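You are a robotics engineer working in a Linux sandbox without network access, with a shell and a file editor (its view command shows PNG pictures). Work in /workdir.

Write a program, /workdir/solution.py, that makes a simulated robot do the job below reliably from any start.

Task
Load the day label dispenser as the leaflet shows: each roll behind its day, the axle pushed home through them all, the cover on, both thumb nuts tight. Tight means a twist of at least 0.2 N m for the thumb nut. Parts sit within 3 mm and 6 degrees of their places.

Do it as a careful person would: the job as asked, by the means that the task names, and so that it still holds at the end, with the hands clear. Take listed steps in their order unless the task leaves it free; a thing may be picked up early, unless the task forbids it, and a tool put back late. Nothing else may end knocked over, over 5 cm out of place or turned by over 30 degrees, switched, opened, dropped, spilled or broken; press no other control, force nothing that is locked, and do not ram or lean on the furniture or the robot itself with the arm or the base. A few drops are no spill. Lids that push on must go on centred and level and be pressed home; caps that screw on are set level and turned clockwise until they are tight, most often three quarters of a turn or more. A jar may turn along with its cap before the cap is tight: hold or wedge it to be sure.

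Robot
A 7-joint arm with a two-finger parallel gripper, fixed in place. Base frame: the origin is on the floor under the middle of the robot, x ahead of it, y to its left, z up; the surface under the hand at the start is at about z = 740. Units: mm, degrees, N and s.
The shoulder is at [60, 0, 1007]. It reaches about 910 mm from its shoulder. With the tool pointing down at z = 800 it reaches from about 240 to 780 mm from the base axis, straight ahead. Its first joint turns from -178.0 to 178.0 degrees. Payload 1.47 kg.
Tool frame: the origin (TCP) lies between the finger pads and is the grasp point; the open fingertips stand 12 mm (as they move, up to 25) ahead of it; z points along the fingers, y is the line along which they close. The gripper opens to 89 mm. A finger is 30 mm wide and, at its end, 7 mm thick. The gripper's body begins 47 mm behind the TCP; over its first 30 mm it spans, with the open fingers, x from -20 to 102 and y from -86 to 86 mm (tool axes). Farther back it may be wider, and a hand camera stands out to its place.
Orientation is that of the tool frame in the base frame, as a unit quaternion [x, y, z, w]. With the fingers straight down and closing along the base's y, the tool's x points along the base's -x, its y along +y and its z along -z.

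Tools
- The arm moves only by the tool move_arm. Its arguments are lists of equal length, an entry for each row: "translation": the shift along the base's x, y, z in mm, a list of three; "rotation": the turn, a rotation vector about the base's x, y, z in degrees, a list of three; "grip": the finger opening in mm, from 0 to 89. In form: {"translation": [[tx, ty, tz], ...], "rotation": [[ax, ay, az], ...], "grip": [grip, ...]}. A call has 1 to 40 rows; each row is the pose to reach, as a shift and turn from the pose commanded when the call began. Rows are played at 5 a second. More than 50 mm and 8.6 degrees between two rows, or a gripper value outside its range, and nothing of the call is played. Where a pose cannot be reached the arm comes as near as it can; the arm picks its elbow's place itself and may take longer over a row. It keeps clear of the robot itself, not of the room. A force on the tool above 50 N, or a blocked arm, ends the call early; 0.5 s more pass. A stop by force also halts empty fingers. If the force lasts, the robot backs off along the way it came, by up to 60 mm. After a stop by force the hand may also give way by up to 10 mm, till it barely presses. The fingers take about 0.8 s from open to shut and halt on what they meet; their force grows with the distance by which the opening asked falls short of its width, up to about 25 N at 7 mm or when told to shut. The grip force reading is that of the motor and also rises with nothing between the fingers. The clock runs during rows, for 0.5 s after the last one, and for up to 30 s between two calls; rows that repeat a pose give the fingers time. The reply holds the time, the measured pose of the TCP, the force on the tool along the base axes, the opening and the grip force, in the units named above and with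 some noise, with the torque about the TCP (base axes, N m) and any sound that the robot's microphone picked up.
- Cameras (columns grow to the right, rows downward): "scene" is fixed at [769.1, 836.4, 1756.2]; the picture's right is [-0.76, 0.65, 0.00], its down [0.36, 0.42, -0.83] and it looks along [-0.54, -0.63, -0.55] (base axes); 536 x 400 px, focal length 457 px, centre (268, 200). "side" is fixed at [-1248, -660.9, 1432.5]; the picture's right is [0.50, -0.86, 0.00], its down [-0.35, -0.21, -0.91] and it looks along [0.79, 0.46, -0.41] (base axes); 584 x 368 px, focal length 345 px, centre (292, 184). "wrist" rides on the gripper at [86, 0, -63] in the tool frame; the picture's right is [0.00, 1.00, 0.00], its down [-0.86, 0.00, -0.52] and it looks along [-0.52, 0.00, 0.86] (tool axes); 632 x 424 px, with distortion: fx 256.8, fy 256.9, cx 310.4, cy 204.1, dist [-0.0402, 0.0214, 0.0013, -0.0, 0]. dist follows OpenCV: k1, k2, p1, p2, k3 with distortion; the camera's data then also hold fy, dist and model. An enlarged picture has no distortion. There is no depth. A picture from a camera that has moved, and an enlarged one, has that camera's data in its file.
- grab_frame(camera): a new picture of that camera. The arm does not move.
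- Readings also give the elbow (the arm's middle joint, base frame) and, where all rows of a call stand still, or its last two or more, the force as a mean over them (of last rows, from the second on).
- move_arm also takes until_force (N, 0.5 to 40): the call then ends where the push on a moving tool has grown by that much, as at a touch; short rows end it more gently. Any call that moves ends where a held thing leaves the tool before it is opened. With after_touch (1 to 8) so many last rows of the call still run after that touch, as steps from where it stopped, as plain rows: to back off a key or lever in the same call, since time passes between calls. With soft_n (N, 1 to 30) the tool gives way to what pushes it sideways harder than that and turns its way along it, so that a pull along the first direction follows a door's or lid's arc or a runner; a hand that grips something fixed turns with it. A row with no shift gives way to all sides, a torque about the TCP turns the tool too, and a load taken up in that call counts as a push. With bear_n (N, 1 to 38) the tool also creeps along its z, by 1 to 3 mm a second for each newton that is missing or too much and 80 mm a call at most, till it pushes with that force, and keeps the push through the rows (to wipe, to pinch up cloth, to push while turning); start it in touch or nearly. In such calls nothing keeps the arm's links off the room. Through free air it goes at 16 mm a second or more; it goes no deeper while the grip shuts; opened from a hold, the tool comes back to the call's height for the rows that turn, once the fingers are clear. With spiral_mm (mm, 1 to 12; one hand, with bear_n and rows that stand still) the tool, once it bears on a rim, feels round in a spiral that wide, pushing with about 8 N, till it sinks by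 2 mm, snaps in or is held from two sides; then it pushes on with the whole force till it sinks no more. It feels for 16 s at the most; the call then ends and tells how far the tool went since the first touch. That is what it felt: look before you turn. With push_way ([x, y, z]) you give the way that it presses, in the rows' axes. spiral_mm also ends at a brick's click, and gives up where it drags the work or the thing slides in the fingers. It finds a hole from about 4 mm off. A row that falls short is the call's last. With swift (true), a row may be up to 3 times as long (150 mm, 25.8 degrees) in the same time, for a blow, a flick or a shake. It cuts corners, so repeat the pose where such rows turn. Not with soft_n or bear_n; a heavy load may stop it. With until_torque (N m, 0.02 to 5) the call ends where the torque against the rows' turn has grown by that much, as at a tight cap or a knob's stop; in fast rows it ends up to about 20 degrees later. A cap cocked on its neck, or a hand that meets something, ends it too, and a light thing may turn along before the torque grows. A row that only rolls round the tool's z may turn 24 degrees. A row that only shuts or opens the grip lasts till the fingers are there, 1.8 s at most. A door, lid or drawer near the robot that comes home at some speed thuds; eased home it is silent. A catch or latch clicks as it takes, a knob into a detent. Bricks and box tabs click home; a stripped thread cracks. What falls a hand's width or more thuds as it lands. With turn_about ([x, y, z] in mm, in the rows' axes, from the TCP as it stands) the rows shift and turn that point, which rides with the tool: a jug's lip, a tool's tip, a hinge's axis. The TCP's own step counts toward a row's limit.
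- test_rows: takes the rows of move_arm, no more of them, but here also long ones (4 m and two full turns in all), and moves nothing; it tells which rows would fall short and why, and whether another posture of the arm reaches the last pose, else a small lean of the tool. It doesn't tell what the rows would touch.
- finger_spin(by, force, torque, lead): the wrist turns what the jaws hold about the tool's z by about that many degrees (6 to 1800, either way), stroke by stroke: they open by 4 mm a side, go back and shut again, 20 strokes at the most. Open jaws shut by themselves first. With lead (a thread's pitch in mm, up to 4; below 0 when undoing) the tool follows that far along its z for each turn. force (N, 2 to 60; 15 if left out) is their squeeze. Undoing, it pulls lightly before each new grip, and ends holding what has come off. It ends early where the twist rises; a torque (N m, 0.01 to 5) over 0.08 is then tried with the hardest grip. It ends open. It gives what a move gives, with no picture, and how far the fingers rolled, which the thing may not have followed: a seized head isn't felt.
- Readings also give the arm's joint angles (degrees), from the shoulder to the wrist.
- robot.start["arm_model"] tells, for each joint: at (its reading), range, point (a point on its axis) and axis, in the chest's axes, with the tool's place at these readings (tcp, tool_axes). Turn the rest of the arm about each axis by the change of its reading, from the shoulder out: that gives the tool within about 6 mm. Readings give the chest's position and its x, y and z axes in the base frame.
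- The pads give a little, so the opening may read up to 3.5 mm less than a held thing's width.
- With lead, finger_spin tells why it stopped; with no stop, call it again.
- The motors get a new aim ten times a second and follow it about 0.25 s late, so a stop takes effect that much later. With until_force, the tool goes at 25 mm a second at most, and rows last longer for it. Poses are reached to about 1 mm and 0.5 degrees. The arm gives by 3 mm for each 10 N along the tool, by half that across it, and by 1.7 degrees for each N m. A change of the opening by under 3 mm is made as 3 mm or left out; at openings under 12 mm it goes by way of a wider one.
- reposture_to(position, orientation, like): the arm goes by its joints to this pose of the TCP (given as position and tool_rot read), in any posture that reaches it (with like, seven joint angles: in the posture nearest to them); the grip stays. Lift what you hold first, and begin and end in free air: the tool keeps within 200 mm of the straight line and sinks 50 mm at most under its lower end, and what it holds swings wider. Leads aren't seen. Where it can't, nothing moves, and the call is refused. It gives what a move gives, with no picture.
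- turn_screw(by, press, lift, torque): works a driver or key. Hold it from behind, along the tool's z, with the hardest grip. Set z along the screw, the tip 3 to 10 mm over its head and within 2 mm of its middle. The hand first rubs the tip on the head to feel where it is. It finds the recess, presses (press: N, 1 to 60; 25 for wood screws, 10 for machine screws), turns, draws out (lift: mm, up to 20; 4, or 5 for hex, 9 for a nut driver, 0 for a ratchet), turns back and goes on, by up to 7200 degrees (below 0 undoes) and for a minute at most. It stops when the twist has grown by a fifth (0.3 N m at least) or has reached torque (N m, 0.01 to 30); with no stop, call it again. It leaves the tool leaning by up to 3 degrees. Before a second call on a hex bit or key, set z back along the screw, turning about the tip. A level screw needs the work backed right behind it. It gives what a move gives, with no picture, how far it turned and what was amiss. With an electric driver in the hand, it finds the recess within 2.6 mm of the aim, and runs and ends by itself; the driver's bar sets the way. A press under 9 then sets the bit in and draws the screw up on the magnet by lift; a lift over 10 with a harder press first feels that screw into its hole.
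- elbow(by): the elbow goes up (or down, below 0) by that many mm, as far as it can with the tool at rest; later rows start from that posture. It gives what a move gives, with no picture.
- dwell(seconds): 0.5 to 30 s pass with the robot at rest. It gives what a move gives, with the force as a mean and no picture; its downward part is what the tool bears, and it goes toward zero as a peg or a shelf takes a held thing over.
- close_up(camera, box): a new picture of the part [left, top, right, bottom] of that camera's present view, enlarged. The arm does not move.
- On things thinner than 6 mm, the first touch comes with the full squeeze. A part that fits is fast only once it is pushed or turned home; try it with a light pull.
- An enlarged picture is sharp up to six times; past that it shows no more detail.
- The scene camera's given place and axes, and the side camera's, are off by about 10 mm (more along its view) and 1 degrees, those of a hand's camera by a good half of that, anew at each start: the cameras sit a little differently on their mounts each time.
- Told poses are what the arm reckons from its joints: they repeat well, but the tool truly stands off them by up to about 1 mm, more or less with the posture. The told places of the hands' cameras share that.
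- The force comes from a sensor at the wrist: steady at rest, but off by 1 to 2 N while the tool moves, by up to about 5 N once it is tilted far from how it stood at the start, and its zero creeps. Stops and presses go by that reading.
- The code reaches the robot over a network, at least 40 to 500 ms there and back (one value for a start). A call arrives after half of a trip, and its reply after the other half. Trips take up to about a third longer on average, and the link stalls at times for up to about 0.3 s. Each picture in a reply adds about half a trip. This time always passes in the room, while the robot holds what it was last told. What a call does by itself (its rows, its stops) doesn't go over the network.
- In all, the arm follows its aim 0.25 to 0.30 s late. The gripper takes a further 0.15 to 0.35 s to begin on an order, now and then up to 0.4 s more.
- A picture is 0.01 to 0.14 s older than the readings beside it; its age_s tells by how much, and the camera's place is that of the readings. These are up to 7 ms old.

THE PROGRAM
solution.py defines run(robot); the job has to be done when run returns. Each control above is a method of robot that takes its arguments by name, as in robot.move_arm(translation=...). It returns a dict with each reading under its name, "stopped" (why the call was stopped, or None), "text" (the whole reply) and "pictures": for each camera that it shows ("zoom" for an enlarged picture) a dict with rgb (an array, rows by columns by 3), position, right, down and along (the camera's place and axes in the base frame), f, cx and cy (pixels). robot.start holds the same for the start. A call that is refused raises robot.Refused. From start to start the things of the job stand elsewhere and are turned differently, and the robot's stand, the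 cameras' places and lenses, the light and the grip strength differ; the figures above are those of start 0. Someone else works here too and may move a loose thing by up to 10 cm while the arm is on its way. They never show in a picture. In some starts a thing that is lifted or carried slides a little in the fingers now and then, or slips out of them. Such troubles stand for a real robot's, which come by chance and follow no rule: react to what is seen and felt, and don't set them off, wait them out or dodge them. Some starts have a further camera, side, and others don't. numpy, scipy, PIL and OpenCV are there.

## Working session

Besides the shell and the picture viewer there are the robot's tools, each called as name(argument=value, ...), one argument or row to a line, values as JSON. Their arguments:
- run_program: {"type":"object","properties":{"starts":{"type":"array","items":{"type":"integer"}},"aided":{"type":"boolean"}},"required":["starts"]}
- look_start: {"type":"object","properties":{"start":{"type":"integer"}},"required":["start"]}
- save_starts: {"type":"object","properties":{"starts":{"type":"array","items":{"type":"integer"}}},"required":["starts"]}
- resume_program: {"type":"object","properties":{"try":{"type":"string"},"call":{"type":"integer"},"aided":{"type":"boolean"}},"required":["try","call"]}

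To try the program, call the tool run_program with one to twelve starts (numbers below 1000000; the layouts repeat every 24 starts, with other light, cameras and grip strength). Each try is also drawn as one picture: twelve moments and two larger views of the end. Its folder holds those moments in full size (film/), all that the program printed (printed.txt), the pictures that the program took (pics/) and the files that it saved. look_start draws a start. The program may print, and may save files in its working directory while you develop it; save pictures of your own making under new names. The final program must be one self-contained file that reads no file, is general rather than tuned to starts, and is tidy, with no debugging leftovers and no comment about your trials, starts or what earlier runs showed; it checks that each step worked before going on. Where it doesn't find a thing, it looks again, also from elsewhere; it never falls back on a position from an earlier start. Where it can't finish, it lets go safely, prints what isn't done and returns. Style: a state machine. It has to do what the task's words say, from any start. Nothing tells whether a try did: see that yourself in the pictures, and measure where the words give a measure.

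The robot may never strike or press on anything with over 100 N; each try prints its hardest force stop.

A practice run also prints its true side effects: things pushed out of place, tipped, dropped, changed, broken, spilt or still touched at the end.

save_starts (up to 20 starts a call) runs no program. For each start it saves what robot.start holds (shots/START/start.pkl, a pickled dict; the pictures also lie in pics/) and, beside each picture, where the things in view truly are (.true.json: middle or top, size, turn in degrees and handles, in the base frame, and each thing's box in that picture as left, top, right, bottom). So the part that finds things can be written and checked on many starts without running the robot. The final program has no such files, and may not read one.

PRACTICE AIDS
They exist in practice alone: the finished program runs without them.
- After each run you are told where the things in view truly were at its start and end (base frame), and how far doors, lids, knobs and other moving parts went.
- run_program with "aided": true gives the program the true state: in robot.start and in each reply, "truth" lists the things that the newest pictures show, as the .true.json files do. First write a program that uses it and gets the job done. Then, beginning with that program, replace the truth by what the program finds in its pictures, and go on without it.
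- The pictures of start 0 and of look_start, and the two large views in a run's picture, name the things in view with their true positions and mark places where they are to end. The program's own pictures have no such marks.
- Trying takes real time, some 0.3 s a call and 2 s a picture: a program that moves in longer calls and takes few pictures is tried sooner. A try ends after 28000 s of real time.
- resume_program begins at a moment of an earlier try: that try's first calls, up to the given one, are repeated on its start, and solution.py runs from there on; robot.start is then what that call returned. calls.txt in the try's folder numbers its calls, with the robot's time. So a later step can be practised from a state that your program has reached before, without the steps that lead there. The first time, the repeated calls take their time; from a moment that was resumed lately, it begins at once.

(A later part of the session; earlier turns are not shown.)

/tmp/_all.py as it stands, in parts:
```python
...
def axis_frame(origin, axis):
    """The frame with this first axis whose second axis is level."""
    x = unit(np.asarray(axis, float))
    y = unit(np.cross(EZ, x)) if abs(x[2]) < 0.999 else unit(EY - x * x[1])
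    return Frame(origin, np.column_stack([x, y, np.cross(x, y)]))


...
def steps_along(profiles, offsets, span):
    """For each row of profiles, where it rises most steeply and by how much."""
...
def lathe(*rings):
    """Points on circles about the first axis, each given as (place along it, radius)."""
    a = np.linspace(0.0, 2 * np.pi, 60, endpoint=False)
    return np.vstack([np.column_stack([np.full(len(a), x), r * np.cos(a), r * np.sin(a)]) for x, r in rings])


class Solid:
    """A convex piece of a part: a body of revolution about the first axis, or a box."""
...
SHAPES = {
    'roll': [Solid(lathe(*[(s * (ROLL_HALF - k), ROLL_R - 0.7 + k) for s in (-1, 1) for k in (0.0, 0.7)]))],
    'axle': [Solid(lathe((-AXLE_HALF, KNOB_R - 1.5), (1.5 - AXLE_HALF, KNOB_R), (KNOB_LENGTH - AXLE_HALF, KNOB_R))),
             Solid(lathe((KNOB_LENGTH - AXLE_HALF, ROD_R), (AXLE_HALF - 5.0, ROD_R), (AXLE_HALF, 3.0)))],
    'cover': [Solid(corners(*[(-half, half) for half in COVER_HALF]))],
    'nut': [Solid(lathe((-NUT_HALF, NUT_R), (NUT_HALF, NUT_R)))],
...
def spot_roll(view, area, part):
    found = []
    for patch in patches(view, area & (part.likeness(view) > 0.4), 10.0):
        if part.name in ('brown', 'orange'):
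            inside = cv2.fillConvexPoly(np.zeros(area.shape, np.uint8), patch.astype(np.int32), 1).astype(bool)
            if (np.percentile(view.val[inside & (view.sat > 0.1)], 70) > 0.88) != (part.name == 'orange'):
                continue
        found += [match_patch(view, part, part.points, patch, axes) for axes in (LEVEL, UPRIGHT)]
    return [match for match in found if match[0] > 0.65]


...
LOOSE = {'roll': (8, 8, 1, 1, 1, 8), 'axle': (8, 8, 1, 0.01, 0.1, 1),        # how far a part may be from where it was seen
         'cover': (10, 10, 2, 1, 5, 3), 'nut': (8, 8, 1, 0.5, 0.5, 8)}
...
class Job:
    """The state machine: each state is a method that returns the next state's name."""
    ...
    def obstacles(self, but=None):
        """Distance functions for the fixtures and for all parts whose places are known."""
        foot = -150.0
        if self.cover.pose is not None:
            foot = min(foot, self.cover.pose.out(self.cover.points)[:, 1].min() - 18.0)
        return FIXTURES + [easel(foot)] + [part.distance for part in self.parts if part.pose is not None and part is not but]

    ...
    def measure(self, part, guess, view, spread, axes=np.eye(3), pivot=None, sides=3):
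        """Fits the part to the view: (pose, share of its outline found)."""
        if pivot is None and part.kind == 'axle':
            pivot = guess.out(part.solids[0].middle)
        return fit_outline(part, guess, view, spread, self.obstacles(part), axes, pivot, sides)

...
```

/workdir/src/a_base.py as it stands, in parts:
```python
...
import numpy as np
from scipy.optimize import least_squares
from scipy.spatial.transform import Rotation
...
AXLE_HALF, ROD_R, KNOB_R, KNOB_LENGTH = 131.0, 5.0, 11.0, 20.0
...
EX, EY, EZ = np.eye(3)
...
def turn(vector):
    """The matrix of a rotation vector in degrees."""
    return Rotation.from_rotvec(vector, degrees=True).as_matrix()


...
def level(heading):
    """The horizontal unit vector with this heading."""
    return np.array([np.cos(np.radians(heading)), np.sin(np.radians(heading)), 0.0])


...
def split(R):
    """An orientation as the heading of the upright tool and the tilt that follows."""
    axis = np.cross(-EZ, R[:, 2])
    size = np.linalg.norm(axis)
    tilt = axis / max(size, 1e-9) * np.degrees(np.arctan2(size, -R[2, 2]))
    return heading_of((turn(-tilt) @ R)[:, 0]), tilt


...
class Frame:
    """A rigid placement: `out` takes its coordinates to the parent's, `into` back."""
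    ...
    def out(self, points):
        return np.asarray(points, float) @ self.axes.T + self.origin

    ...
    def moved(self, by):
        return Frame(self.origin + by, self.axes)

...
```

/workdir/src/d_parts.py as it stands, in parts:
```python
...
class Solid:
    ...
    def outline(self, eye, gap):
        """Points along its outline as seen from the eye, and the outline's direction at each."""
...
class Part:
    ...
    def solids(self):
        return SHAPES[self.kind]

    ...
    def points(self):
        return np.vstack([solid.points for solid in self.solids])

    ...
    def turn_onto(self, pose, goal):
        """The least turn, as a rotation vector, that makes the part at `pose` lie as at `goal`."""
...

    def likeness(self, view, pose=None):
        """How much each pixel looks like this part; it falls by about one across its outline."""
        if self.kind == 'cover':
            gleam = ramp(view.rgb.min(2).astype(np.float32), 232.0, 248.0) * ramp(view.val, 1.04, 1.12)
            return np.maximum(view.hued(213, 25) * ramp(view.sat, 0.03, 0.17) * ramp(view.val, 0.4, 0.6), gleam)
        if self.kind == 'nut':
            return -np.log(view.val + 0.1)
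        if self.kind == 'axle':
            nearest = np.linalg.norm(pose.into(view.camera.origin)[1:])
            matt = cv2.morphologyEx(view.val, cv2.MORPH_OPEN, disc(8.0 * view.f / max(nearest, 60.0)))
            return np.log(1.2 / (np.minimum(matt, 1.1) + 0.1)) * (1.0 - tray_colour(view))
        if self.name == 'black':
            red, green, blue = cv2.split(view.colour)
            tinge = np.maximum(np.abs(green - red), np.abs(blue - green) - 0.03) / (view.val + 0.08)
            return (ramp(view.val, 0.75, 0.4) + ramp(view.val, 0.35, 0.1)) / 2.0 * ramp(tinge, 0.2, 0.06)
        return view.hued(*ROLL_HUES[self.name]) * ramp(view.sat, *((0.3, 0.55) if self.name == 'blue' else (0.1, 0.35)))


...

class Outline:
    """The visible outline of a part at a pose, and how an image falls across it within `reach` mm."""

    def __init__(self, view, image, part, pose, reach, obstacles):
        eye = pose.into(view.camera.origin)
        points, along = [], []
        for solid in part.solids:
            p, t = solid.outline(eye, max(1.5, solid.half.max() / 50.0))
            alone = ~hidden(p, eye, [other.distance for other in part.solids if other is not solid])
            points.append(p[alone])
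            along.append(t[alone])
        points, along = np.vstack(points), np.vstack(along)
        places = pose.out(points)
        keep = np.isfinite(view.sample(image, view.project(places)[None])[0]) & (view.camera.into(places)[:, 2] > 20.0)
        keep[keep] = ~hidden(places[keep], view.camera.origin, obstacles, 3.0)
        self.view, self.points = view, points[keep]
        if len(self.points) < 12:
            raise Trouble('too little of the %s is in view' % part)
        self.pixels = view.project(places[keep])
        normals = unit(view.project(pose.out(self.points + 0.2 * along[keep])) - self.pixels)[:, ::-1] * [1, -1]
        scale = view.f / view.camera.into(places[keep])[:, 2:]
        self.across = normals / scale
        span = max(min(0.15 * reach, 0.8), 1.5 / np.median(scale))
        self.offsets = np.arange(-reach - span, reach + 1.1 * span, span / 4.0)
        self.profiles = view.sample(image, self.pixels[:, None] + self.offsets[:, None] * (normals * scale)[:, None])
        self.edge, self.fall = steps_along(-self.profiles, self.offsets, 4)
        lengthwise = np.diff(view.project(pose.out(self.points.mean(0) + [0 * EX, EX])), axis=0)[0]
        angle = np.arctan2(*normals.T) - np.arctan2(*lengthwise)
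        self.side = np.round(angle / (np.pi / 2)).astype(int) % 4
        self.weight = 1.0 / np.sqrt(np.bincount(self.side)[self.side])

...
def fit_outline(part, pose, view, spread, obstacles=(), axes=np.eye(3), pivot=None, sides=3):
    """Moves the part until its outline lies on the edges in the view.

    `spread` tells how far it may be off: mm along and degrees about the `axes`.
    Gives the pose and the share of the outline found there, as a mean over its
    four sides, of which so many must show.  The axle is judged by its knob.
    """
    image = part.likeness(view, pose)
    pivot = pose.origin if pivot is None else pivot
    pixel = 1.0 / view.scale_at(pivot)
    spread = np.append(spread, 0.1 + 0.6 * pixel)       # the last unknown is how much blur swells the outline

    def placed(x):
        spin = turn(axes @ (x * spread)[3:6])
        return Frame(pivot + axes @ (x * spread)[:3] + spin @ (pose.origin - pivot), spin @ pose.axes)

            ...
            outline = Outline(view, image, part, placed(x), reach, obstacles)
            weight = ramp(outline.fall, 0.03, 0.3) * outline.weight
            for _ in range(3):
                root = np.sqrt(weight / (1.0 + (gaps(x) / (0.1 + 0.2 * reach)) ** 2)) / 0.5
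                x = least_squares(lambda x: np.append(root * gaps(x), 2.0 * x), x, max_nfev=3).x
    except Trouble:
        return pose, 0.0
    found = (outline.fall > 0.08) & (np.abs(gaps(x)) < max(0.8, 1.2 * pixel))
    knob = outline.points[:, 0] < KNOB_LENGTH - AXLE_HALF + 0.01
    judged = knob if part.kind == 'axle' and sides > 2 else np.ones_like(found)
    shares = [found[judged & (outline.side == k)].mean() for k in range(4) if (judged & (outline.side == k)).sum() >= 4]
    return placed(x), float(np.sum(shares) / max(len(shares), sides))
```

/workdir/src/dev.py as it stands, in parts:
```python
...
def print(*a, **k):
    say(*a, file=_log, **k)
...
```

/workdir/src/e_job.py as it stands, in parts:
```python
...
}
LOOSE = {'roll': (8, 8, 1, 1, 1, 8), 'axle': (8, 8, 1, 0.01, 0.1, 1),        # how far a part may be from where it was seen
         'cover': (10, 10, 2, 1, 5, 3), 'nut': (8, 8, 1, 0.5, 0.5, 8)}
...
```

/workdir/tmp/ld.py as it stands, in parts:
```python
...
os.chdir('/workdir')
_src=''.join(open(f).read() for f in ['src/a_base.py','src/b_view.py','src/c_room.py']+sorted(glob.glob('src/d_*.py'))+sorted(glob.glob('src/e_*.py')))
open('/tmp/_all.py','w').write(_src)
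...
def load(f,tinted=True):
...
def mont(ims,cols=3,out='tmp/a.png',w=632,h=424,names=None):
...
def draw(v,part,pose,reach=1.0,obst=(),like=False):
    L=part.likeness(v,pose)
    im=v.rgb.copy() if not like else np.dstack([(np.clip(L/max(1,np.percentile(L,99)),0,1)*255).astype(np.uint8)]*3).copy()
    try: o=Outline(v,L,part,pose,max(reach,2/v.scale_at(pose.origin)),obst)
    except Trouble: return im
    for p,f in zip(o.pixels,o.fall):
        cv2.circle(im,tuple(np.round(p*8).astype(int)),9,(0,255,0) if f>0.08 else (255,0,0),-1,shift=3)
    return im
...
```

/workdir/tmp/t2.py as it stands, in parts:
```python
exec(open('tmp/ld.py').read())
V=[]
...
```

View /workdir/tmp/a.png

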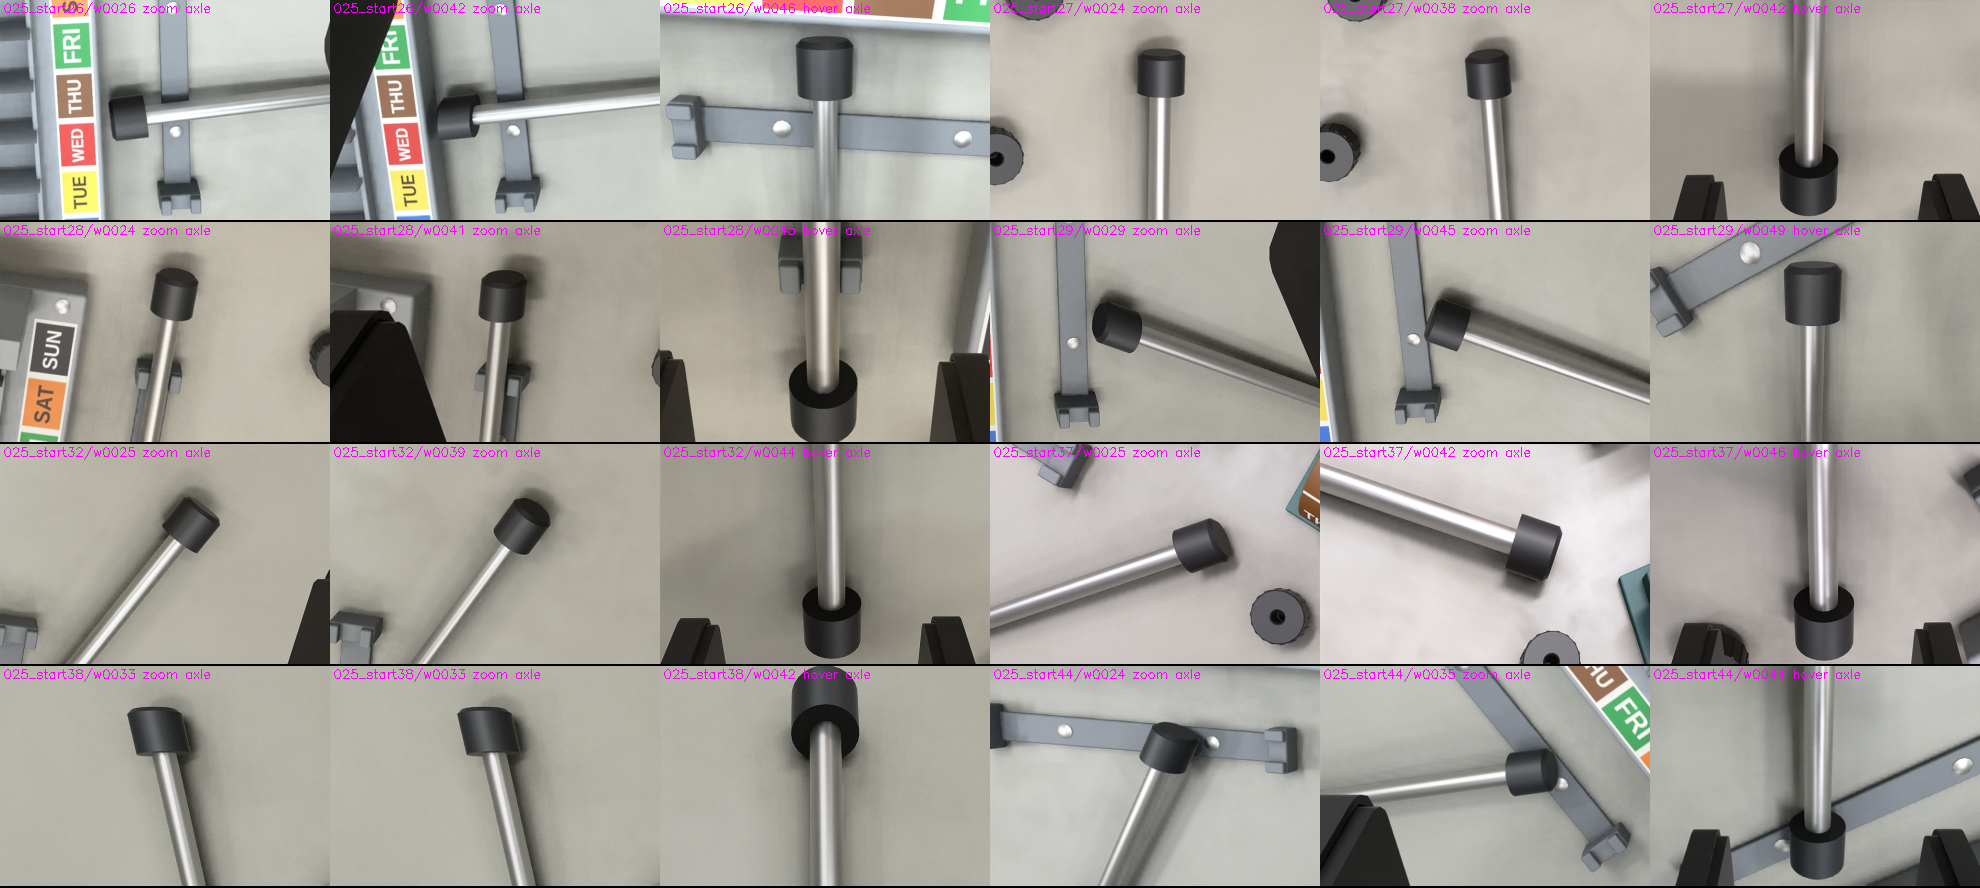

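```bash
cd /workdir && python3 - <<'E'
s=open('src/d_parts.py').read()
old=s[s.index("            nearest = np.linalg.norm(pose.into"):s.index("        if self.name == 'black':")]
s=s.replace(old,"            return -0.6 * np.log(view.val + 0.1)\n")
s=s.replace("""        if self.kind == 'nut':
            return -np.log(view.val + 0.1)
        if self.kind == 'axle':
            return -0.6 * np.log(view.val + 0.1)
""","""        if self.kind in ('nut', 'axle'):
            return -0.6 * np.log(view.val + 0.1)
""")
s=s.replace("def likeness(self, view, pose=None):","def likeness(self, view):").replace("part.likeness(view, pose)","part.likeness(view)")
s=s.replace("""        self.edge, self.fall = steps_along(""","""        self.shiny = (part.kind == 'axle') & (self.points[:, 0] > KNOB_LENGTH - AXLE_HALF + 0.01)
        self.profiles[self.shiny] = sharp_steps(self.profiles[self.shiny])
        self.edge, self.fall = steps_along(""")
s=s.replace("""class Outline:""","""def sharp_steps(profiles):
    \"\"\"Profiles that fall at each sharp step of the given ones, up or down, and ignore soft shading.\"\"\"
    slope = np.nan_to_num(np.diff(profiles, prepend=profiles[:, :1]))
    slope = gaussian_filter1d(slope, 1.5) - gaussian_filter1d(slope, 6.0)
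    return 0.0 * profiles - 2.0 * np.cumsum(np.abs(slope), axis=1)


class Outline:""")
s=s.replace("""    knob = outline.points[:, 0] < KNOB_LENGTH - AXLE_HALF + 0.01
    judged = knob if part.kind == 'axle' and sides > 2 else np.ones_like(found)
""","""    judged = ~outline.shiny if sides > 2 else np.ones_like(found)
""")
open('src/d_parts.py','w').write(s)
s=open('src/a_base.py').read()
s=s.replace("from scipy.optimize","from scipy.ndimage import gaussian_filter1d\nfrom scipy.optimize")
open('src/a_base.py','w').write(s)
s=open('tmp/ld.py').read().replace("part.likeness(v,pose)","part.likeness(v)")
s+='''
def part_in(v,kind,name=None):
    return [p for p in v.parts if p.kind==kind and (name is None or p.name==name)][0]
def job0(v):
    J=Job.__new__(Job); J.parts=v.parts; J.axle,J.cover=J.parts[7:9]; J.frame=v.D; return J
'''
open('tmp/ld.py','w').write(s)
E
cat > tmp/t3.py <<'E'
exec(open('tmp/ld.py').read())
kind=sys.argv[1]; rng=np.random.default_rng(1); ims=[];names=[]
for r in sorted(glob.glob('runs/025_*')):
  for f in sorted(glob.glob(r+'/w*.pk')):
    tag=pickle.load(open(f,'rb'))['tag']
    if not tag.endswith(kind) or not tag.split()[0] in ('zoom','hover'): continue
    v=load(f); J=job0(v); p=part_in(v,kind,tag.split()[1]); T=p.pose; c=p.solids[0].middle
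    hover=tag.startswith('hover'); out=[]
    for k in range(3):
        a=rng.uniform(-1,1) * (1 if kind=='axle' else 2); g=Frame(T.origin,turn(a*EZ)@T.axes); g=g.moved(T.out(c)-g.out(c)+rng.uniform(-1,1,3)*([3,3,2] if hover else [5,5,0]))
        pose,q=J.measure(p,g,v,np.array(LOOSE[kind],float)+(4*np.eye(6)[2] if hover else 0),sides=3 if hover else 4)
        out.append('%.2f %s %.1f'%(q,(pose.out(c)-T.out(c)).round(1),p.turn_onto(T,pose)[2]))
    neg=[J.measure(p,T.moved(d*level(rng.uniform(0,360))),v,LOOSE[kind],sides=3 if hover else 4)[1] for d in (22,26,30,35)]
    print(f[14:-3],tag[0],' | '.join(out),' neg %.2f'%max(neg))
    ims.append(draw(v,p,pose,1.0,J.obstacles(p))); names.append(f[14:-3]+' q%.2f'%q)
pickle.dump((ims,names),open('/tmp/ims.pk','wb'))
E
python3 tmp/t3.py axle
```

```text
26/w0026 z 1.00 [ 1.  -1.2 -0.1] 0.2 | 0.77 [ 0.7 -1.2 -0. ] -0.0 | 1.00 [ 0.8 -1.2  0. ] 0.2  neg 0.17
26/w0032 z 0.89 [ 0.4 -0.6 -0. ] -0.4 | 0.89 [ 0.7 -0.6 -0. ] 0.3 | 0.89 [ 0.6 -0.5 -0. ] 1.0  neg 0.21
26/w0038 z 0.97 [ 1.6 -0.  -0. ] 0.2 | 1.00 [ 1.5 -0.1 -0. ] -0.9 | 0.97 [ 1.6 -0.  -0. ] 0.3  neg 0.17
26/w0042 z 0.77 [ 0.  -1.5 -0. ] -0.3 | 0.34 [ 0.2 -6.4 -0. ] -0.2 | 0.83 [ 0.3 -1.5 -0. ] 0.8  neg 0.31
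26/w0046 h 1.00 [ 1.1  0.3 -0.4] 0.6 | 1.00 [ 1.1  0.3 -0.7] 0.5 | 1.00 [ 1.1  0.5 -1.7] 0.7  neg 0.17
27/w0024 z 0.94 [ 1.7  2.5 -0. ] 0.1 | 0.95 [ 1.7  2.5 -0. ] 0.4 | 0.99 [ 1.7  2.6 -0. ] -0.2  neg 0.10
27/w0030 z 1.00 [ 1.3  1.9 -0. ] -0.7 | 1.00 [ 1.3  1.9 -0.1] 0.3 | 1.00 [ 1.3  1.8 -0.1] 0.6  neg 0.22
27/w0038 z 1.00 [ 1.9  0.8 -0. ] -0.3 | 1.00 [ 1.9  0.8 -0. ] -0.2 | 1.00 [ 1.9  0.7 -0. ] 0.0  neg 0.27
27/w0042 h 0.99 [-1.   2.1 -0.8] -0.3 | 0.99 [-0.3  2.  -0.1] 0.8 | 0.99 [-0.6  2.  -0.4] 0.0  neg 0.40
28/w0024 z 1.00 [ 0.   3.1 -0. ] 0.2 | 1.00 [ 0.   3.1 -0. ] 0.2 | 1.00 [ 0.   3.1 -0. ] -0.3  neg 0.04
28/w0030 z 1.00 [-1.2  2.1 -0. ] -0.0 | 1.00 [-1.2  2.  -0. ] 0.2 | 1.00 [-1.2  2.2 -0. ] -0.3  neg 0.11
28/w0036 z 1.00 [-2.4  2.9 -0. ] -0.6 | 1.00 [-2.3  2.7  0. ] 0.2 | 1.00 [-2.4  3.  -0. ] -0.6  neg 0.19
28/w0041 z 0.94 [-0.1  2.7 -0.1] 0.0 | 0.94 [-0.1  2.7 -0.1] 0.0 | 0.96 [-0.1  2.7 -0. ] 0.2  neg 0.10
28/w0045 h 0.99 [-1.9  1.1  0.7] 0.4 | 0.95 [-1.8  1.2  0.8] 0.1 | 0.95 [-2.6  1.2  0.1] -0.7  neg 0.34
29/w0029 z 0.84 [ 1.  -0.5 -0. ] -0.2 | 0.81 [ 0.8 -0.5  0. ] -0.3 | 0.93 [ 1.2 -0.5 -0.1] 0.0  neg 0.32
29/w0035 z 0.93 [ 0.1  0.2 -0. ] -0.3 | 0.94 [ 0.1  0.2 -0. ] -0.1 | 0.95 [ 0.4  0.1 -0. ] 0.2  neg 0.12
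29/w0041 z 1.00 [ 0.6  0.1 -0. ] -0.9 | 1.00 [ 0.7  0.1 -0. ] -0.1 | 1.00 [ 0.7  0.  -0. ] 0.6  neg 0.22
29/w0045 z 0.67 [-0.5 -0.6 -0.1] 0.1 | 0.92 [ 0.3 -0.9 -0. ] 0.7 | 0.67 [-0.7 -0.6  0.1] 0.0  neg 0.14
29/w0049 h 1.00 [ 0.1 -0.1 -1.5] 0.3 | 1.00 [-0.1 -0.3  0.2] -0.7 | 1.00 [ 0.  -0.1 -1.2] -0.2  neg 0.16
32/w0025 z 0.97 [ 0.5 -0.8 -0.1] 0.1 | 0.97 [ 0.3 -1.  -0. ] 0.5 | 0.98 [ 0.4 -0.9 -0. ] 0.3  neg 0.26
32/w0030 z 1.00 [ 1.6 -1.1 -0. ] -0.3 | 1.00 [ 1.5 -1.1 -0.1] -0.0 | 1.00 [ 1.5 -1.2 -0.1] -0.7  neg 0.00
32/w0035 z 1.00 [ 1.1 -2.  -0.1] 0.4 | 1.00 [ 1.2 -1.9 -0. ] -0.5 | 1.00 [ 1.2 -1.9 -0.1] 0.1  neg 0.17
32/w0039 z 1.00 [ 0.6 -0.6 -0. ] 0.1 | 1.00 [ 0.7 -0.6 -0. ] -0.2 | 1.00 [ 0.6 -0.6 -0. ] 0.6  neg 0.03
32/w0044 h 1.00 [ 0.4 -0.7 -1.2] -0.0 | 1.00 [-0.1 -0.4 -1.8] -0.5 | 1.00 [ 0.7 -0.8 -0.8] -0.6  neg 0.38
37/w0025 z 0.89 [1.8 1.2 0. ] 0.0 | 0.89 [1.8 1.2 0. ] 0.1 | 0.92 [ 1.9  1.2 -0. ] 0.3  neg 0.07
37/w0030 z 1.00 [ 1.5  0.4 -0. ] 0.6 | 1.00 [ 1.4  0.4 -0.1] 0.5 | 1.00 [ 1.4  0.5 -0. ] 0.2  neg 0.11
37/w0036 z 0.96 [ 0.9  1.4 -0. ] 0.6 | 0.98 [ 0.8  1.5 -0. ] 0.4 | 0.99 [ 0.6  1.6 -0. ] -0.0  neg 0.17
37/w0042 z 0.96 [ 1.9  0.4 -0. ] 0.4 | 0.97 [ 2.   0.2 -0. ] 0.6 | 0.71 [1.7 0.5 0. ] -0.0  neg 0.12
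37/w0046 h 0.99 [ 1.  -0.8 -0.3] 0.7 | 1.00 [ 0.7 -1.1 -0.8] -0.6 | 1.00 [ 0.5 -1.4 -1.2] 0.3  neg 0.30
38/w0033 z 0.63 [ 1.1  1.5 -0. ] -0.1 | 0.78 [ 1.3  1.8 -0. ] 0.6 | 0.73 [ 1.3  1.7 -0. ] 0.6  neg 0.16
38/w0042 h 0.96 [ 3.1  0.9 -0.7] 0.7 | 0.97 [ 3.5  0.6 -1.1] -0.2 | 0.97 [1.7 1.3 0.4] -0.2  neg 0.21
44/w0024 z 0.90 [ 1.9 -0.7  0. ] 0.7 | 0.53 [ 0.6 -0.5  0.1] -0.1 | 0.82 [ 1.8 -0.7  0. ] -0.8  neg 0.09
44/w0030 z 0.91 [ 1.6 -0.9 -0. ] 0.4 | 0.93 [ 1.7 -1.  -0. ] 0.6 | 0.88 [ 1.5 -0.9 -0. ] 0.3  neg 0.10
44/w0035 z 0.97 [ 1.2 -0.3 -0. ] -0.2 | 0.97 [ 1.2 -0.3 -0. ] 0.4 | 0.99 [ 1.3 -0.3  0. ] 0.9  neg 0.12
44/w0044 h 1.00 [ 0.9 -1.5 -0.2] 0.5 | 1.00 [ 0.9 -1.2  0.2] -0.4 | 0.99 [ 0.8 -1.6 -0.3] -0.5  neg 0.40
```

```bash
cd /workdir && cat > tmp/t4.py <<'E'
exec(open('tmp/ld.py').read())
kind=sys.argv[1]; rng=np.random.default_rng(1)
for r in sorted(glob.glob('runs/025_*')):
  for f in sorted(glob.glob(r+'/w*.pk')):
    tag=pickle.load(open(f,'rb'))['tag']
    if not tag.endswith(kind) or not tag.split()[0] in ('hover',): continue
    v=load(f); J=job0(v); p=part_in(v,kind,tag.split()[1]); T=p.pose; c=p.solids[0].middle
    out=[]
    for dz in (-6,0,6):
        a=rng.uniform(-1,1)*1.5; g=Frame(T.origin,turn(a*EZ)@T.axes); g=g.moved(T.out(c)-g.out(c)+rng.uniform(-1,1,3)*[2,2,0]+dz*EZ)
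        pose,q=J.measure(p,g,v,eval(sys.argv[2]))
        if len(sys.argv)>3:
            ax=axis_frame(pose.origin,pose.out(c)-v.camera.origin).axes
            pose,q=J.measure(p,pose,v,eval(sys.argv[3]),ax)
        out.append('%.2f %s %s'%(q,(pose.out(c)-T.out(c)).round(1),p.turn_onto(T,pose).round(1)))
    print(f[14:-3],' | '.join(out))
E
python3 tmp/t4.py axle "(8,8,10,.01,.1,3)";  python3 tmp/t4.py axle "(8,8,8,.01,.1,3)" "(25,2,2,1,1,1)"
```

```text
26/w0046 1.00 [ 1.   0.6 -2.2] [-0.   0.   0.2] | 1.00 [ 1.   0.4 -1.2] [ 0.  -0.  -0.1] | 1.00 [ 1.   0.2 -0.1] [-0.   0.   0.2]
27/w0042 0.99 [-1.6  2.  -1.5] [-0.  -0.  -0.2] | 0.99 [-1.2  2.1 -1.1] [-0.  -0.  -0.3] | 0.99 [-0.6  2.1 -0.4] [-0. -0. -0.]
28/w0045 0.44 [ 3.6  1.4 -9.6] [0. 0. 1.] | 0.95 [-1.7  1.2  0.9] [-0. -0.  0.] | 0.99 [-1.   1.1  1.4] [-0.  -0.   0.2]
29/w0049 1.00 [ 0.1  0.  -2. ] [-0.  -0.  -0.2] | 1.00 [ 0.  -0.2 -1. ] [0.  0.  0.1] | 1.00 [-0.  -0.3  0. ] [0.  0.  0.2]
32/w0044 1.00 [-0.9  0.  -2.7] [ 0. -0.  0.] | 1.00 [-0.2 -0.4 -1.9] [ 0.  -0.   0.1] | 1.00 [ 0.2 -0.6 -1.3] [ 0.  -0.   0.5]
37/w0046 0.99 [ 0.1 -1.8 -1.8] [0.  0.  0.4] | 0.99 [ 0.5 -1.3 -1.1] [0.  0.  0.7] | 0.99 [ 1.2 -0.5  0. ] [0.  0.  0.6]
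38/w0042 0.67 [ -2.6   2.7 -10.2] [-0.   0.   0.6] | 0.97 [ 2.6  1.  -0.4] [-0.   0.   0.5] | 0.97 [0.7 1.7 1.1] [-0.   0.   0.5]
44/w0044 0.99 [ 0.6 -2.4 -1.2] [0.  0.  0.6] | 1.00 [ 0.8 -1.8 -0.5] [0.  0.  0.4] | 1.00 [ 0.9 -1.4 -0.1] [0.  0.  0.5]
26/w0046 1.00 [ 1.   0.5 -1.5] [-0.   0.   0.2] | 1.00 [ 1.   0.5 -1.4] [-0. -0. -0.] | 1.00 [ 1.   0.5 -1.4] [-0.   0.   0.2]
27/w0042 0.99 [-1.6  2.  -1.4] [-0.  -0.  -0.1] | 0.99 [-1.5  2.1 -1.4] [-0.  -0.  -0.2] | 0.99 [-1.5  2.  -1.4] [-0.  -0.  -0.1]
28/w0045 0.46 [ 7.5  1.3 -6.5] [0.  0.  0.8] | 0.96 [-2.9  1.2 -0.1] [-0.  -0.   0.1] | 0.96 [-2.8  1.2 -0.1] [-0.  -0.   0.2]
29/w0049 1.00 [ 0.  -0.1 -1.2] [-0.   0.  -0.1] | 1.00 [ 0.  -0.1 -1.2] [-0.   0.   0.1] | 1.00 [ 0.  -0.1 -1.1] [-0.   0.   0.2]
32/w0044 1.00 [-0.8 -0.1 -2.6] [ 0.  -0.   0.1] | 1.00 [-0.7 -0.1 -2.5] [ 0.  -0.   0.1] | 1.00 [-0.7 -0.1 -2.5] [ 0.  -0.   0.4]
37/w0046 0.99 [ 0.5 -1.3 -1.1] [0.  0.  0.4] | 0.99 [ 0.5 -1.3 -1.1] [0.  0.  0.6] | 0.99 [ 0.6 -1.3 -1. ] [0.  0.  0.6]
38/w0042 0.62 [-6.4  4.  -7.2] [-0.  -0.   0.5] | 0.97 [ 3.2  0.8 -0.8] [-0.   0.   0.5] | 0.97 [ 3.   0.9 -0.7] [-0.   0.   0.5]
44/w0044 1.00 [ 0.6 -2.3 -1.1] [0.  0.  0.6] | 1.00 [ 0.6 -2.3 -1. ] [-0.   0.   0.5] | 0.99 [ 0.6 -2.2 -1. ] [0.  0.  0.5]
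```

```bash
cd /workdir && sed -i "s/'axle': (8, 8, 1, 0.01, 0.1, 1), /'axle': (8, 8, 1, 0.01, 0.1, 3), /" src/e_job.py && python3 tmp/t3.py cover | cut -c1-70,100-; python3 tmp/t3.py nut | awk '{print}' | cut -c1-37,90- | awk '{printf "%s%s", $0, (NR%2?"   ##  ":"\n")}' | sed 's/  */ /g' | cut -c1-170
```

```text
26/w0027 z 0.96 [ 1.3 -1.6 -0.7] -0.1 | 0.96 [ 1.1 -1.5 -0.4] -0.2 | 0g 0.43
26/w0033 z 0.96 [ 0.3 -0.9 -0.5] -0.6 | 0.96 [ 0.2 -1.  -0.7] -0.4 | 0g 0.45
26/w0039 z 0.99 [ 1.3 -0.3 -1. ] -0.3 | 0.99 [ 1.4 -0.3 -1. ] -0.3 | 0g 0.45
26/w0048 h 0.99 [ 1.8 -0.2 -1. ] -0.3 | 0.99 [ 1.9 -0.3 -1.4] -0.3 | 0g 0.58
27/w0025 z 0.75 [ 1.4  1.  -0.5] -0.2 | 0.74 [ 2.7  1.  -0.6] 0.0 | 0. 0.44
27/w0031 z 0.73 [ 1.3  0.9 -0.4] 0.2 | 0.73 [ 1.3  0.9 -0.4] 0.3 | 0.70.53
27/w0035 z 0.99 [ 1.2  1.4 -0.4] 0.1 | 0.99 [ 1.2  1.4 -0.4] 0.1 | 0.9.49
27/w0044 h 1.00 [ 0.4  0.5 -0.4] 0.1 | 1.00 [ 0.4  0.5 -0.2] 0.1 | 0.7.60
28/w0025 z 0.86 [ 0.1  2.7 -0.1] 0.6 | 0.74 [ 0.2  1.6 -0. ] 0.1 | 0.70.67
28/w0031 z 0.74 [-0.7  1.7 -0.6] 0.1 | 0.74 [-0.8  1.8 -0.4] 0.2 | 0.70.28
28/w0037 z 1.00 [-1.1  1.8  0.2] 0.2 | 1.00 [-1.3  1.8  0.2] 0.2 | 1.0.46
28/w0047 h 0.99 [-0.9  1.9  0.2] 0.3 | 0.99 [-1.   1.9  0.4] 0.3 | 0.9.25
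29/w0030 z 0.68 [ 3.7 -1.  -0.5] 0.4 | 0.70 [ 3.2 -1.1 -0.4] 0.3 | 0.6.33
29/w0036 z 0.68 [ 0.3 -0.2 -0.4] 1.5 | 0.72 [ 0.4 -0.2 -0.4] 0.9 | 0.7.52
29/w0042 z 1.00 [ 0.6 -0.4 -0.5] -0.4 | 1.00 [ 0.6 -0.4 -0.5] -0.4 | 1g 0.55
29/w0051 h 0.99 [ 0.  -0.2 -0.5] -0.4 | 0.98 [-0.  -0.2 -0.7] -0.4 | 0g 0.68
32/w0031 z 1.00 [ 2.  -0.9 -0.3] 0.1 | 0.99 [ 1.9 -1.  -0.4] 0.3 | 0.9.34
32/w0036 z 1.00 [ 0.3 -0.4 -0.6] 0.7 | 0.99 [-0.  -0.4 -0.4] 0.8 | 0.9.50
32/w0040 z 0.97 [ 2.4 -0.7 -0.4] 0.6 | 0.78 [ 1.2 -0.8 -0.4] -0.6 | 0.0.45
32/w0046 h 0.75 [ 2.8  0.1 -1.2] 0.5 | 1.00 [ 1.1  0.2 -0.7] 0.6 | 1.0.70
37/w0031 z 0.67 [ 0.7  0.4 -0.3] 0.5 | 0.67 [ 0.6  0.3 -0.4] 0.7 | 0.6.27
37/w0037 z 0.97 [ 0.3  0.8 -0.6] 0.4 | 0.97 [ 0.4  0.8 -0.6] 0.4 | 0.9.29
37/w0048 h 1.00 [-0.8  0.3 -1.2] 0.4 | 1.00 [-0.7  0.3 -1.4] 0.4 | 1.0.96
38/w0028 z 0.98 [ 2.1 -0.3 -0.3] 0.6 | 0.97 [ 2.2 -0.2 -0.3] 0.5 | 0.9.50
38/w0034 z 0.98 [0.7 0.1 0.1] 0.6 | 0.98 [0.7 0.1 0.2] 0.6 | 0.98 [0.7
38/w0044 h 1.00 [-1.7  0.7 -0. ] 0.4 | 0.99 [-2.2  0.7 -0. ] 0.4 | 1.0.63
44/w0025 z 0.97 [ 0.8 -1.3 -0.8] -0.2 | 0.93 [ 2.9 -1.5 -0.9] -0.5 | 0g 0.40
44/w0036 z 0.94 [ 0.5 -0.5 -0.4] -0.1 | 0.94 [ 0.4 -0.5 -0.4] -0.1 | 0g 0.52
44/w0046 h 1.00 [-1.8  0.2 -1.3] -0.2 | 1.00 [-1.5  0.2 -1.5] -0.2 | 1g 0.67
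26/w0028 z 0.78 [ 0.2 -1.4 -0. ] -0.0] -0.0 neg 0.09 ## 26/w0029 z 0.73 [ 1.2 -1.5 0. ] 0.0 0.0 neg 0.10
26/w0034 z 0.74 [ 0.1 -0.4 0. ] 0.0 0.0 neg 0.10 ## 26/w0035 z 0.68 [ 1.2 -0.1 0. ] 0.0 -0.0 neg 0.10
26/w0043 z 0.69 [-0.5 -1.1 0. ] 0.0 0.0 neg 0.12 ## 26/w0044 z 0.99 [ 0.7 -0.9 0. ] 0.0 0.0 neg 0.14
26/w0050 h 0.66 [ 0.1 -1.5 0.7] 0.0 0.0 neg 0.02 ## 26/w0052 h 0.64 [ 1. 0. -1.1] -0.0] -0.0 neg 0.14
27/w0026 z 0.72 [1.1 1.6 0. ] 0.0 | 0 neg 0.11 ## 27/w0027 z 0.95 [1.2 1.8 0. ] 0.0 | 0eg 0.14
27/w0032 z 0.74 [1.1 1.3 0. ] 0.0 | 0eg 0.09 ## 27/w0039 z 0.77 [1.1 0.4 0. ] 0.0 | 00.19
27/w0040 z 0.78 [ 1.4 0.4 -0. ] 0.0 neg 0.12 ## 27/w0046 h 0.69 [-0.1 -0.5 2.1] -0.0 neg 0.09
27/w0048 h 0.65 [ 0.5 1.2 -0.5] -0.0 neg 0.09 ## 28/w0026 z 0.77 [-0.1 3.1 0.1] 0.0 0.0 neg 0.08
28/w0027 z 0.71 [-0.1 2.9 0.1] -0.0] -0.0 neg 0.12 ## 28/w0032 z 0.95 [-1.3 2.2 0. ] -0.0] -0.0 neg 0.08
28/w0033 z 0.75 [-1.4 1.8 0. ] -0.0] -0.0 neg 0.14 ## 28/w0038 z 0.64 [-2.2 2.7 0. ] 0.0 0.0 neg 0.11
28/w0042 z 0.71 [-0.2 2.7 0.1] 0.0 0.0 neg 0.12 ## 28/w0043 z 0.77 [-0.2 2.4 0. ] 0.0 0.0 neg 0.09
28/w0049 h 0.69 [-0.5 0.9 1. ] -0.0] -0.0 neg 0.11 ## 28/w0051 h 0.67 [-0.3 1.1 1.5] 0.0 0.0 neg 0.04
29/w0031 z 0.71 [ 1.1 -0.8 0. ] 0.0 0.0 neg 0.11 ## 29/w0032 z 0.67 [ 0.9 -0.5 -0. ] -0.0] -0.0 neg 0.11
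29/w0037 z 0.73 [1.2 0.4 0. ] 0.0 | 0 neg 0.12 ## 29/w0038 z 0.64 [1.3 0.5 0. ] 0.0 | 0neg 0.12
29/w0046 z 0.79 [ 0.6 -0.7 0. ] 0.0 0.0 neg 0.12 ## 29/w0047 z 0.99 [ 0.7 -0.4 -0. ] 0.0 0.0 neg 0.09
29/w0053 h 0.72 [ 1.3 -0.3 -1.7] 0.0 0.0 neg 0.09 ## 29/w0055 h 0.65 [ 0.1 -1.2 0.6] 0.0 0.0 neg 0.16
32/w0026 z 0.91 [ 0.6 -0.4 -0. ] 0.0 0.0 neg 0.14 ## 32/w0027 z 0.69 [ 1.1 -1.4 0. ] 0.0 0.0 neg 0.08
32/w0032 z 0.75 [ 1.3 -1.1 0. ] 0.0 0.0 neg 0.11 ## 32/w0041 z 0.73 [ 0.7 -0.8 0. ] 0.0 0.0 neg 0.09
32/w0042 z 0.89 [ 1.1 -1.4 0. ] 0.0 0.0 neg 0.18 ## 32/w0048 h 0.67 [ 0.6 -0.6 -0.6] 0.0 0.0 neg 0.13
32/w0050 h 0.65 [ 0.4 -1.8 1.3] 0.0 -0.0 neg 0.13 ## 37/w0026 z 0.89 [0.9 1.4 0. ] 0.0 | 00.11
37/w0027 z 0.71 [0. 0.6 0. ] 0.0 | 0eg 0.12 ## 37/w0032 z 0.75 [0.8 1. 0. ] 0.0 | 00.14
37/w0033 z 0.70 [-0.2 0.2 0. ] 0.0 0.0 neg 0.10 ## 37/w0038 z 0.63 [0.4 1.3 0. ] 0.0 | 00.11
37/w0039 z 0.59 [-0.6 0.7 0. ] 0.0 -0.0 neg 0.10 ## 37/w0043 z 0.70 [0.9 1. 0. ] 0.0 | 00.13
37/w0044 z 0.88 [0. 0.2 0. ] 0.0 | 00.10 ## 37/w0050 h 0.96 [ 0.3 0.6 -1.1] 0.0 neg 0.12
37/w0052 h 0.67 [1.2 0.6 1.7] -0.0 | neg 0.15 ## 38/w0024 z 0.98 [0.5 0.8 0. ] -0.0 | 0.0 neg 0.11
38/w0025 z 0.92 [ 1.1 0.7 -0. ] 0.0 0.0 neg 0.15 ## 38/w0029 z 0.75 [ 1.8 -0.2 0. ] 0.0 0.0 neg 0.12
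38/w0030 z 0.67 [ 2.7 -0.3 0. ] 0.0 0.0 neg 0.12 ## 38/w0035 z 0.67 [ 1.2 -1.2 -0. ] 0.0 0.0 neg 0.10
38/w0036 z 0.62 [ 2.2 -1.5 0. ] 0.0 0.0 neg 0.10 ## 38/w0039 z 0.69 [1.4 1.6 0. ] 0.0 | 00.13
38/w0040 z 0.98 [ 2. 1.3 -0. ] 0.0 neg 0.08 ## 38/w0046 h 0.86 [0.9 0.6 0.1] 0.0 | 0eg 0.09
38/w0048 h 0.68 [1.8 1.7 1.2] -0.0 | neg 0.14 ## 44/w0026 z 0.73 [ 0.3 -0.2 -0. ] 0.0 0.0 neg 0.10
44/w0027 z 0.95 [ 0.4 -0.4 -0. ] -0.0 0.0 neg 0.08 ## 44/w0031 z 0.71 [0.9 0.1 0. ] -0.0 | neg 0.20
44/w0032 z 0.74 [ 0.9 -0.2 -0. ] -0.0] -0.0 neg 0.16 ## 44/w0037 z 0.63 [ 1.1 -0.4 -0. ] 0.0 0.0 neg 0.11
44/w0038 z 0.63 [ 1.1 -0.7 -0. ] 0.0 0.0 neg 0.09 ## 44/w0041 z 0.77 [0.4 0.1 0. ] 0.0 | 00.13
44/w0042 z 0.67 [ 0.5 -0.3 0. ] 0.0 0.0 neg 0.20 ## 44/w0048 h 0.91 [0.4 0.5 0.2] -0.0 | neg 0.17
44/w0050 h 0.71 [1.1 0.3 0.6] 0.0 | 0 neg 0.18 ## 
```

```bash
cd /workdir && cat > tmp/t5.py <<'E'
exec(open('tmp/ld.py').read())
ims,names=pickle.load(open('/tmp/ims.pk','rb'))
sel=[i for i,n in enumerate(names) if any(k in n for k in sys.argv[1:])]
mont([ims[i] for i in sel],names=[names[i] for i in sel])
E
python3 tmp/t5.py 26/w0050 27/w0046 38/w0036 37/w0039 38/w0048 44/w0048
```

```text
(no output)
```

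View /workdir/tmp/a.png

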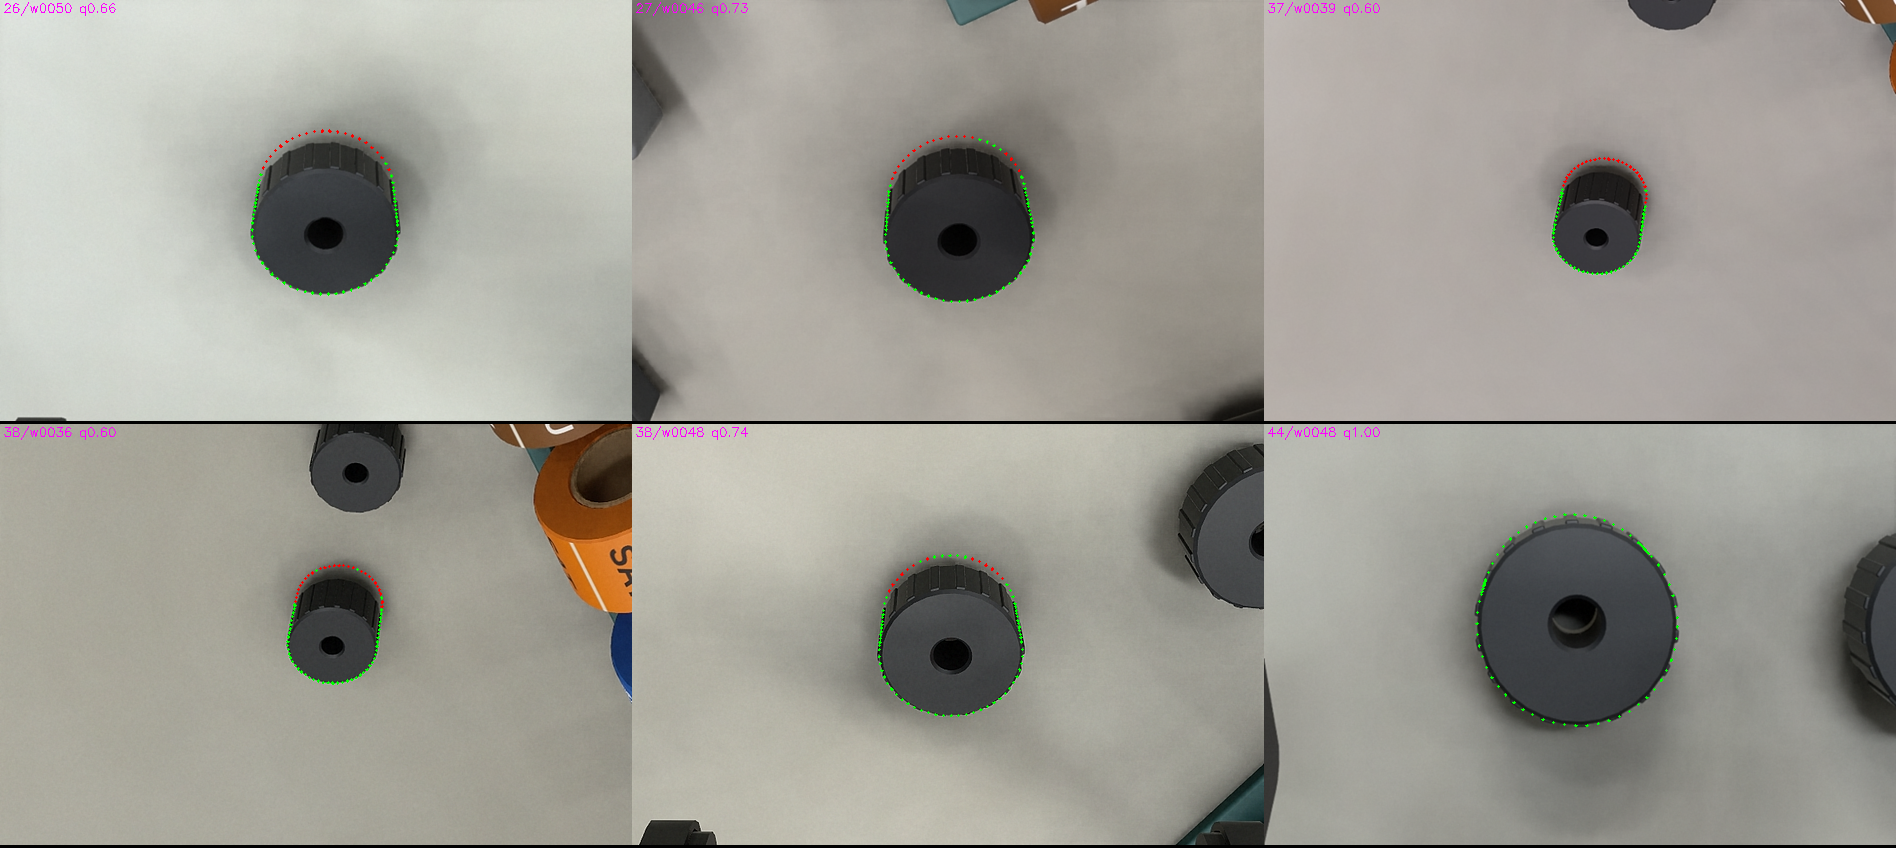

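```bash
cd /workdir && cat > tmp/t6.py <<'E'
exec(open('tmp/ld.py').read())
V=[]
for f in sorted(glob.glob('runs/025_*/w*.pk')):
    tag=pickle.load(open(f,'rb'))['tag']
    if tag.endswith('nut'): V.append(load(f))
V=V[::2]
for lo,R in ((-4,13.5),(-3,13.5),(-2,13.5),(-1,13.5),(-3,13.3),(-3,13.7),(-2,13.3)):
    SHAPES['nut']=[Solid(lathe((lo,R),(8,R)))]
    qs=[];es=[]
    for v in V:
        J=job0(v); p=part_in(v,'nut',v.tag.split()[1])
        pose,q=J.measure(p,p.pose,v,LOOSE['nut'],sides=4); qs.append(q)
        o=Outline(v,p.likeness(v),p,pose,1.2,()); es.append((np.sqrt(np.mean((o.edge-o.edge.mean())**2)),o.edge.mean()))
    print(lo,R,np.mean(qs).round(3),np.min(qs).round(2),np.mean(es,0))
E
python3 tmp/t6.py; ls pics | head -30; ls runs
```

```text
-4 13.5 0.976 0.84 [ 0.29 -0.01]
-3 13.5 0.984 0.86 [0.23 0.07]
-2 13.5 0.99 0.95 [0.21 0.15]
-1 13.5 0.977 0.74 [0.24 0.24]
-3 13.3 0.993 0.93 [0.24 0.26]
-3 13.7 0.982 0.83 [ 0.23 -0.11]
-2 13.3 0.985 0.9 [0.24 0.34]
003_start10
004_start10
005_start10
006_start0
006_start14
006_start4
007_start1
007_start11
007_start12
007_start13
007_start15
007_start2
007_start3
007_start5
007_start6
007_start7
007_start8
007_start9
008_start1
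009_start1
010_start1
011_start1
012_start1
013_start1
014_start1
015_start1
016_start1
017_start1
018_start1
019_start1
020_start1
021_start1
022_start1
023_start1
025_start26
025_start27
025_start28
025_start29
025_start32
025_start37
025_start38
025_start44
```

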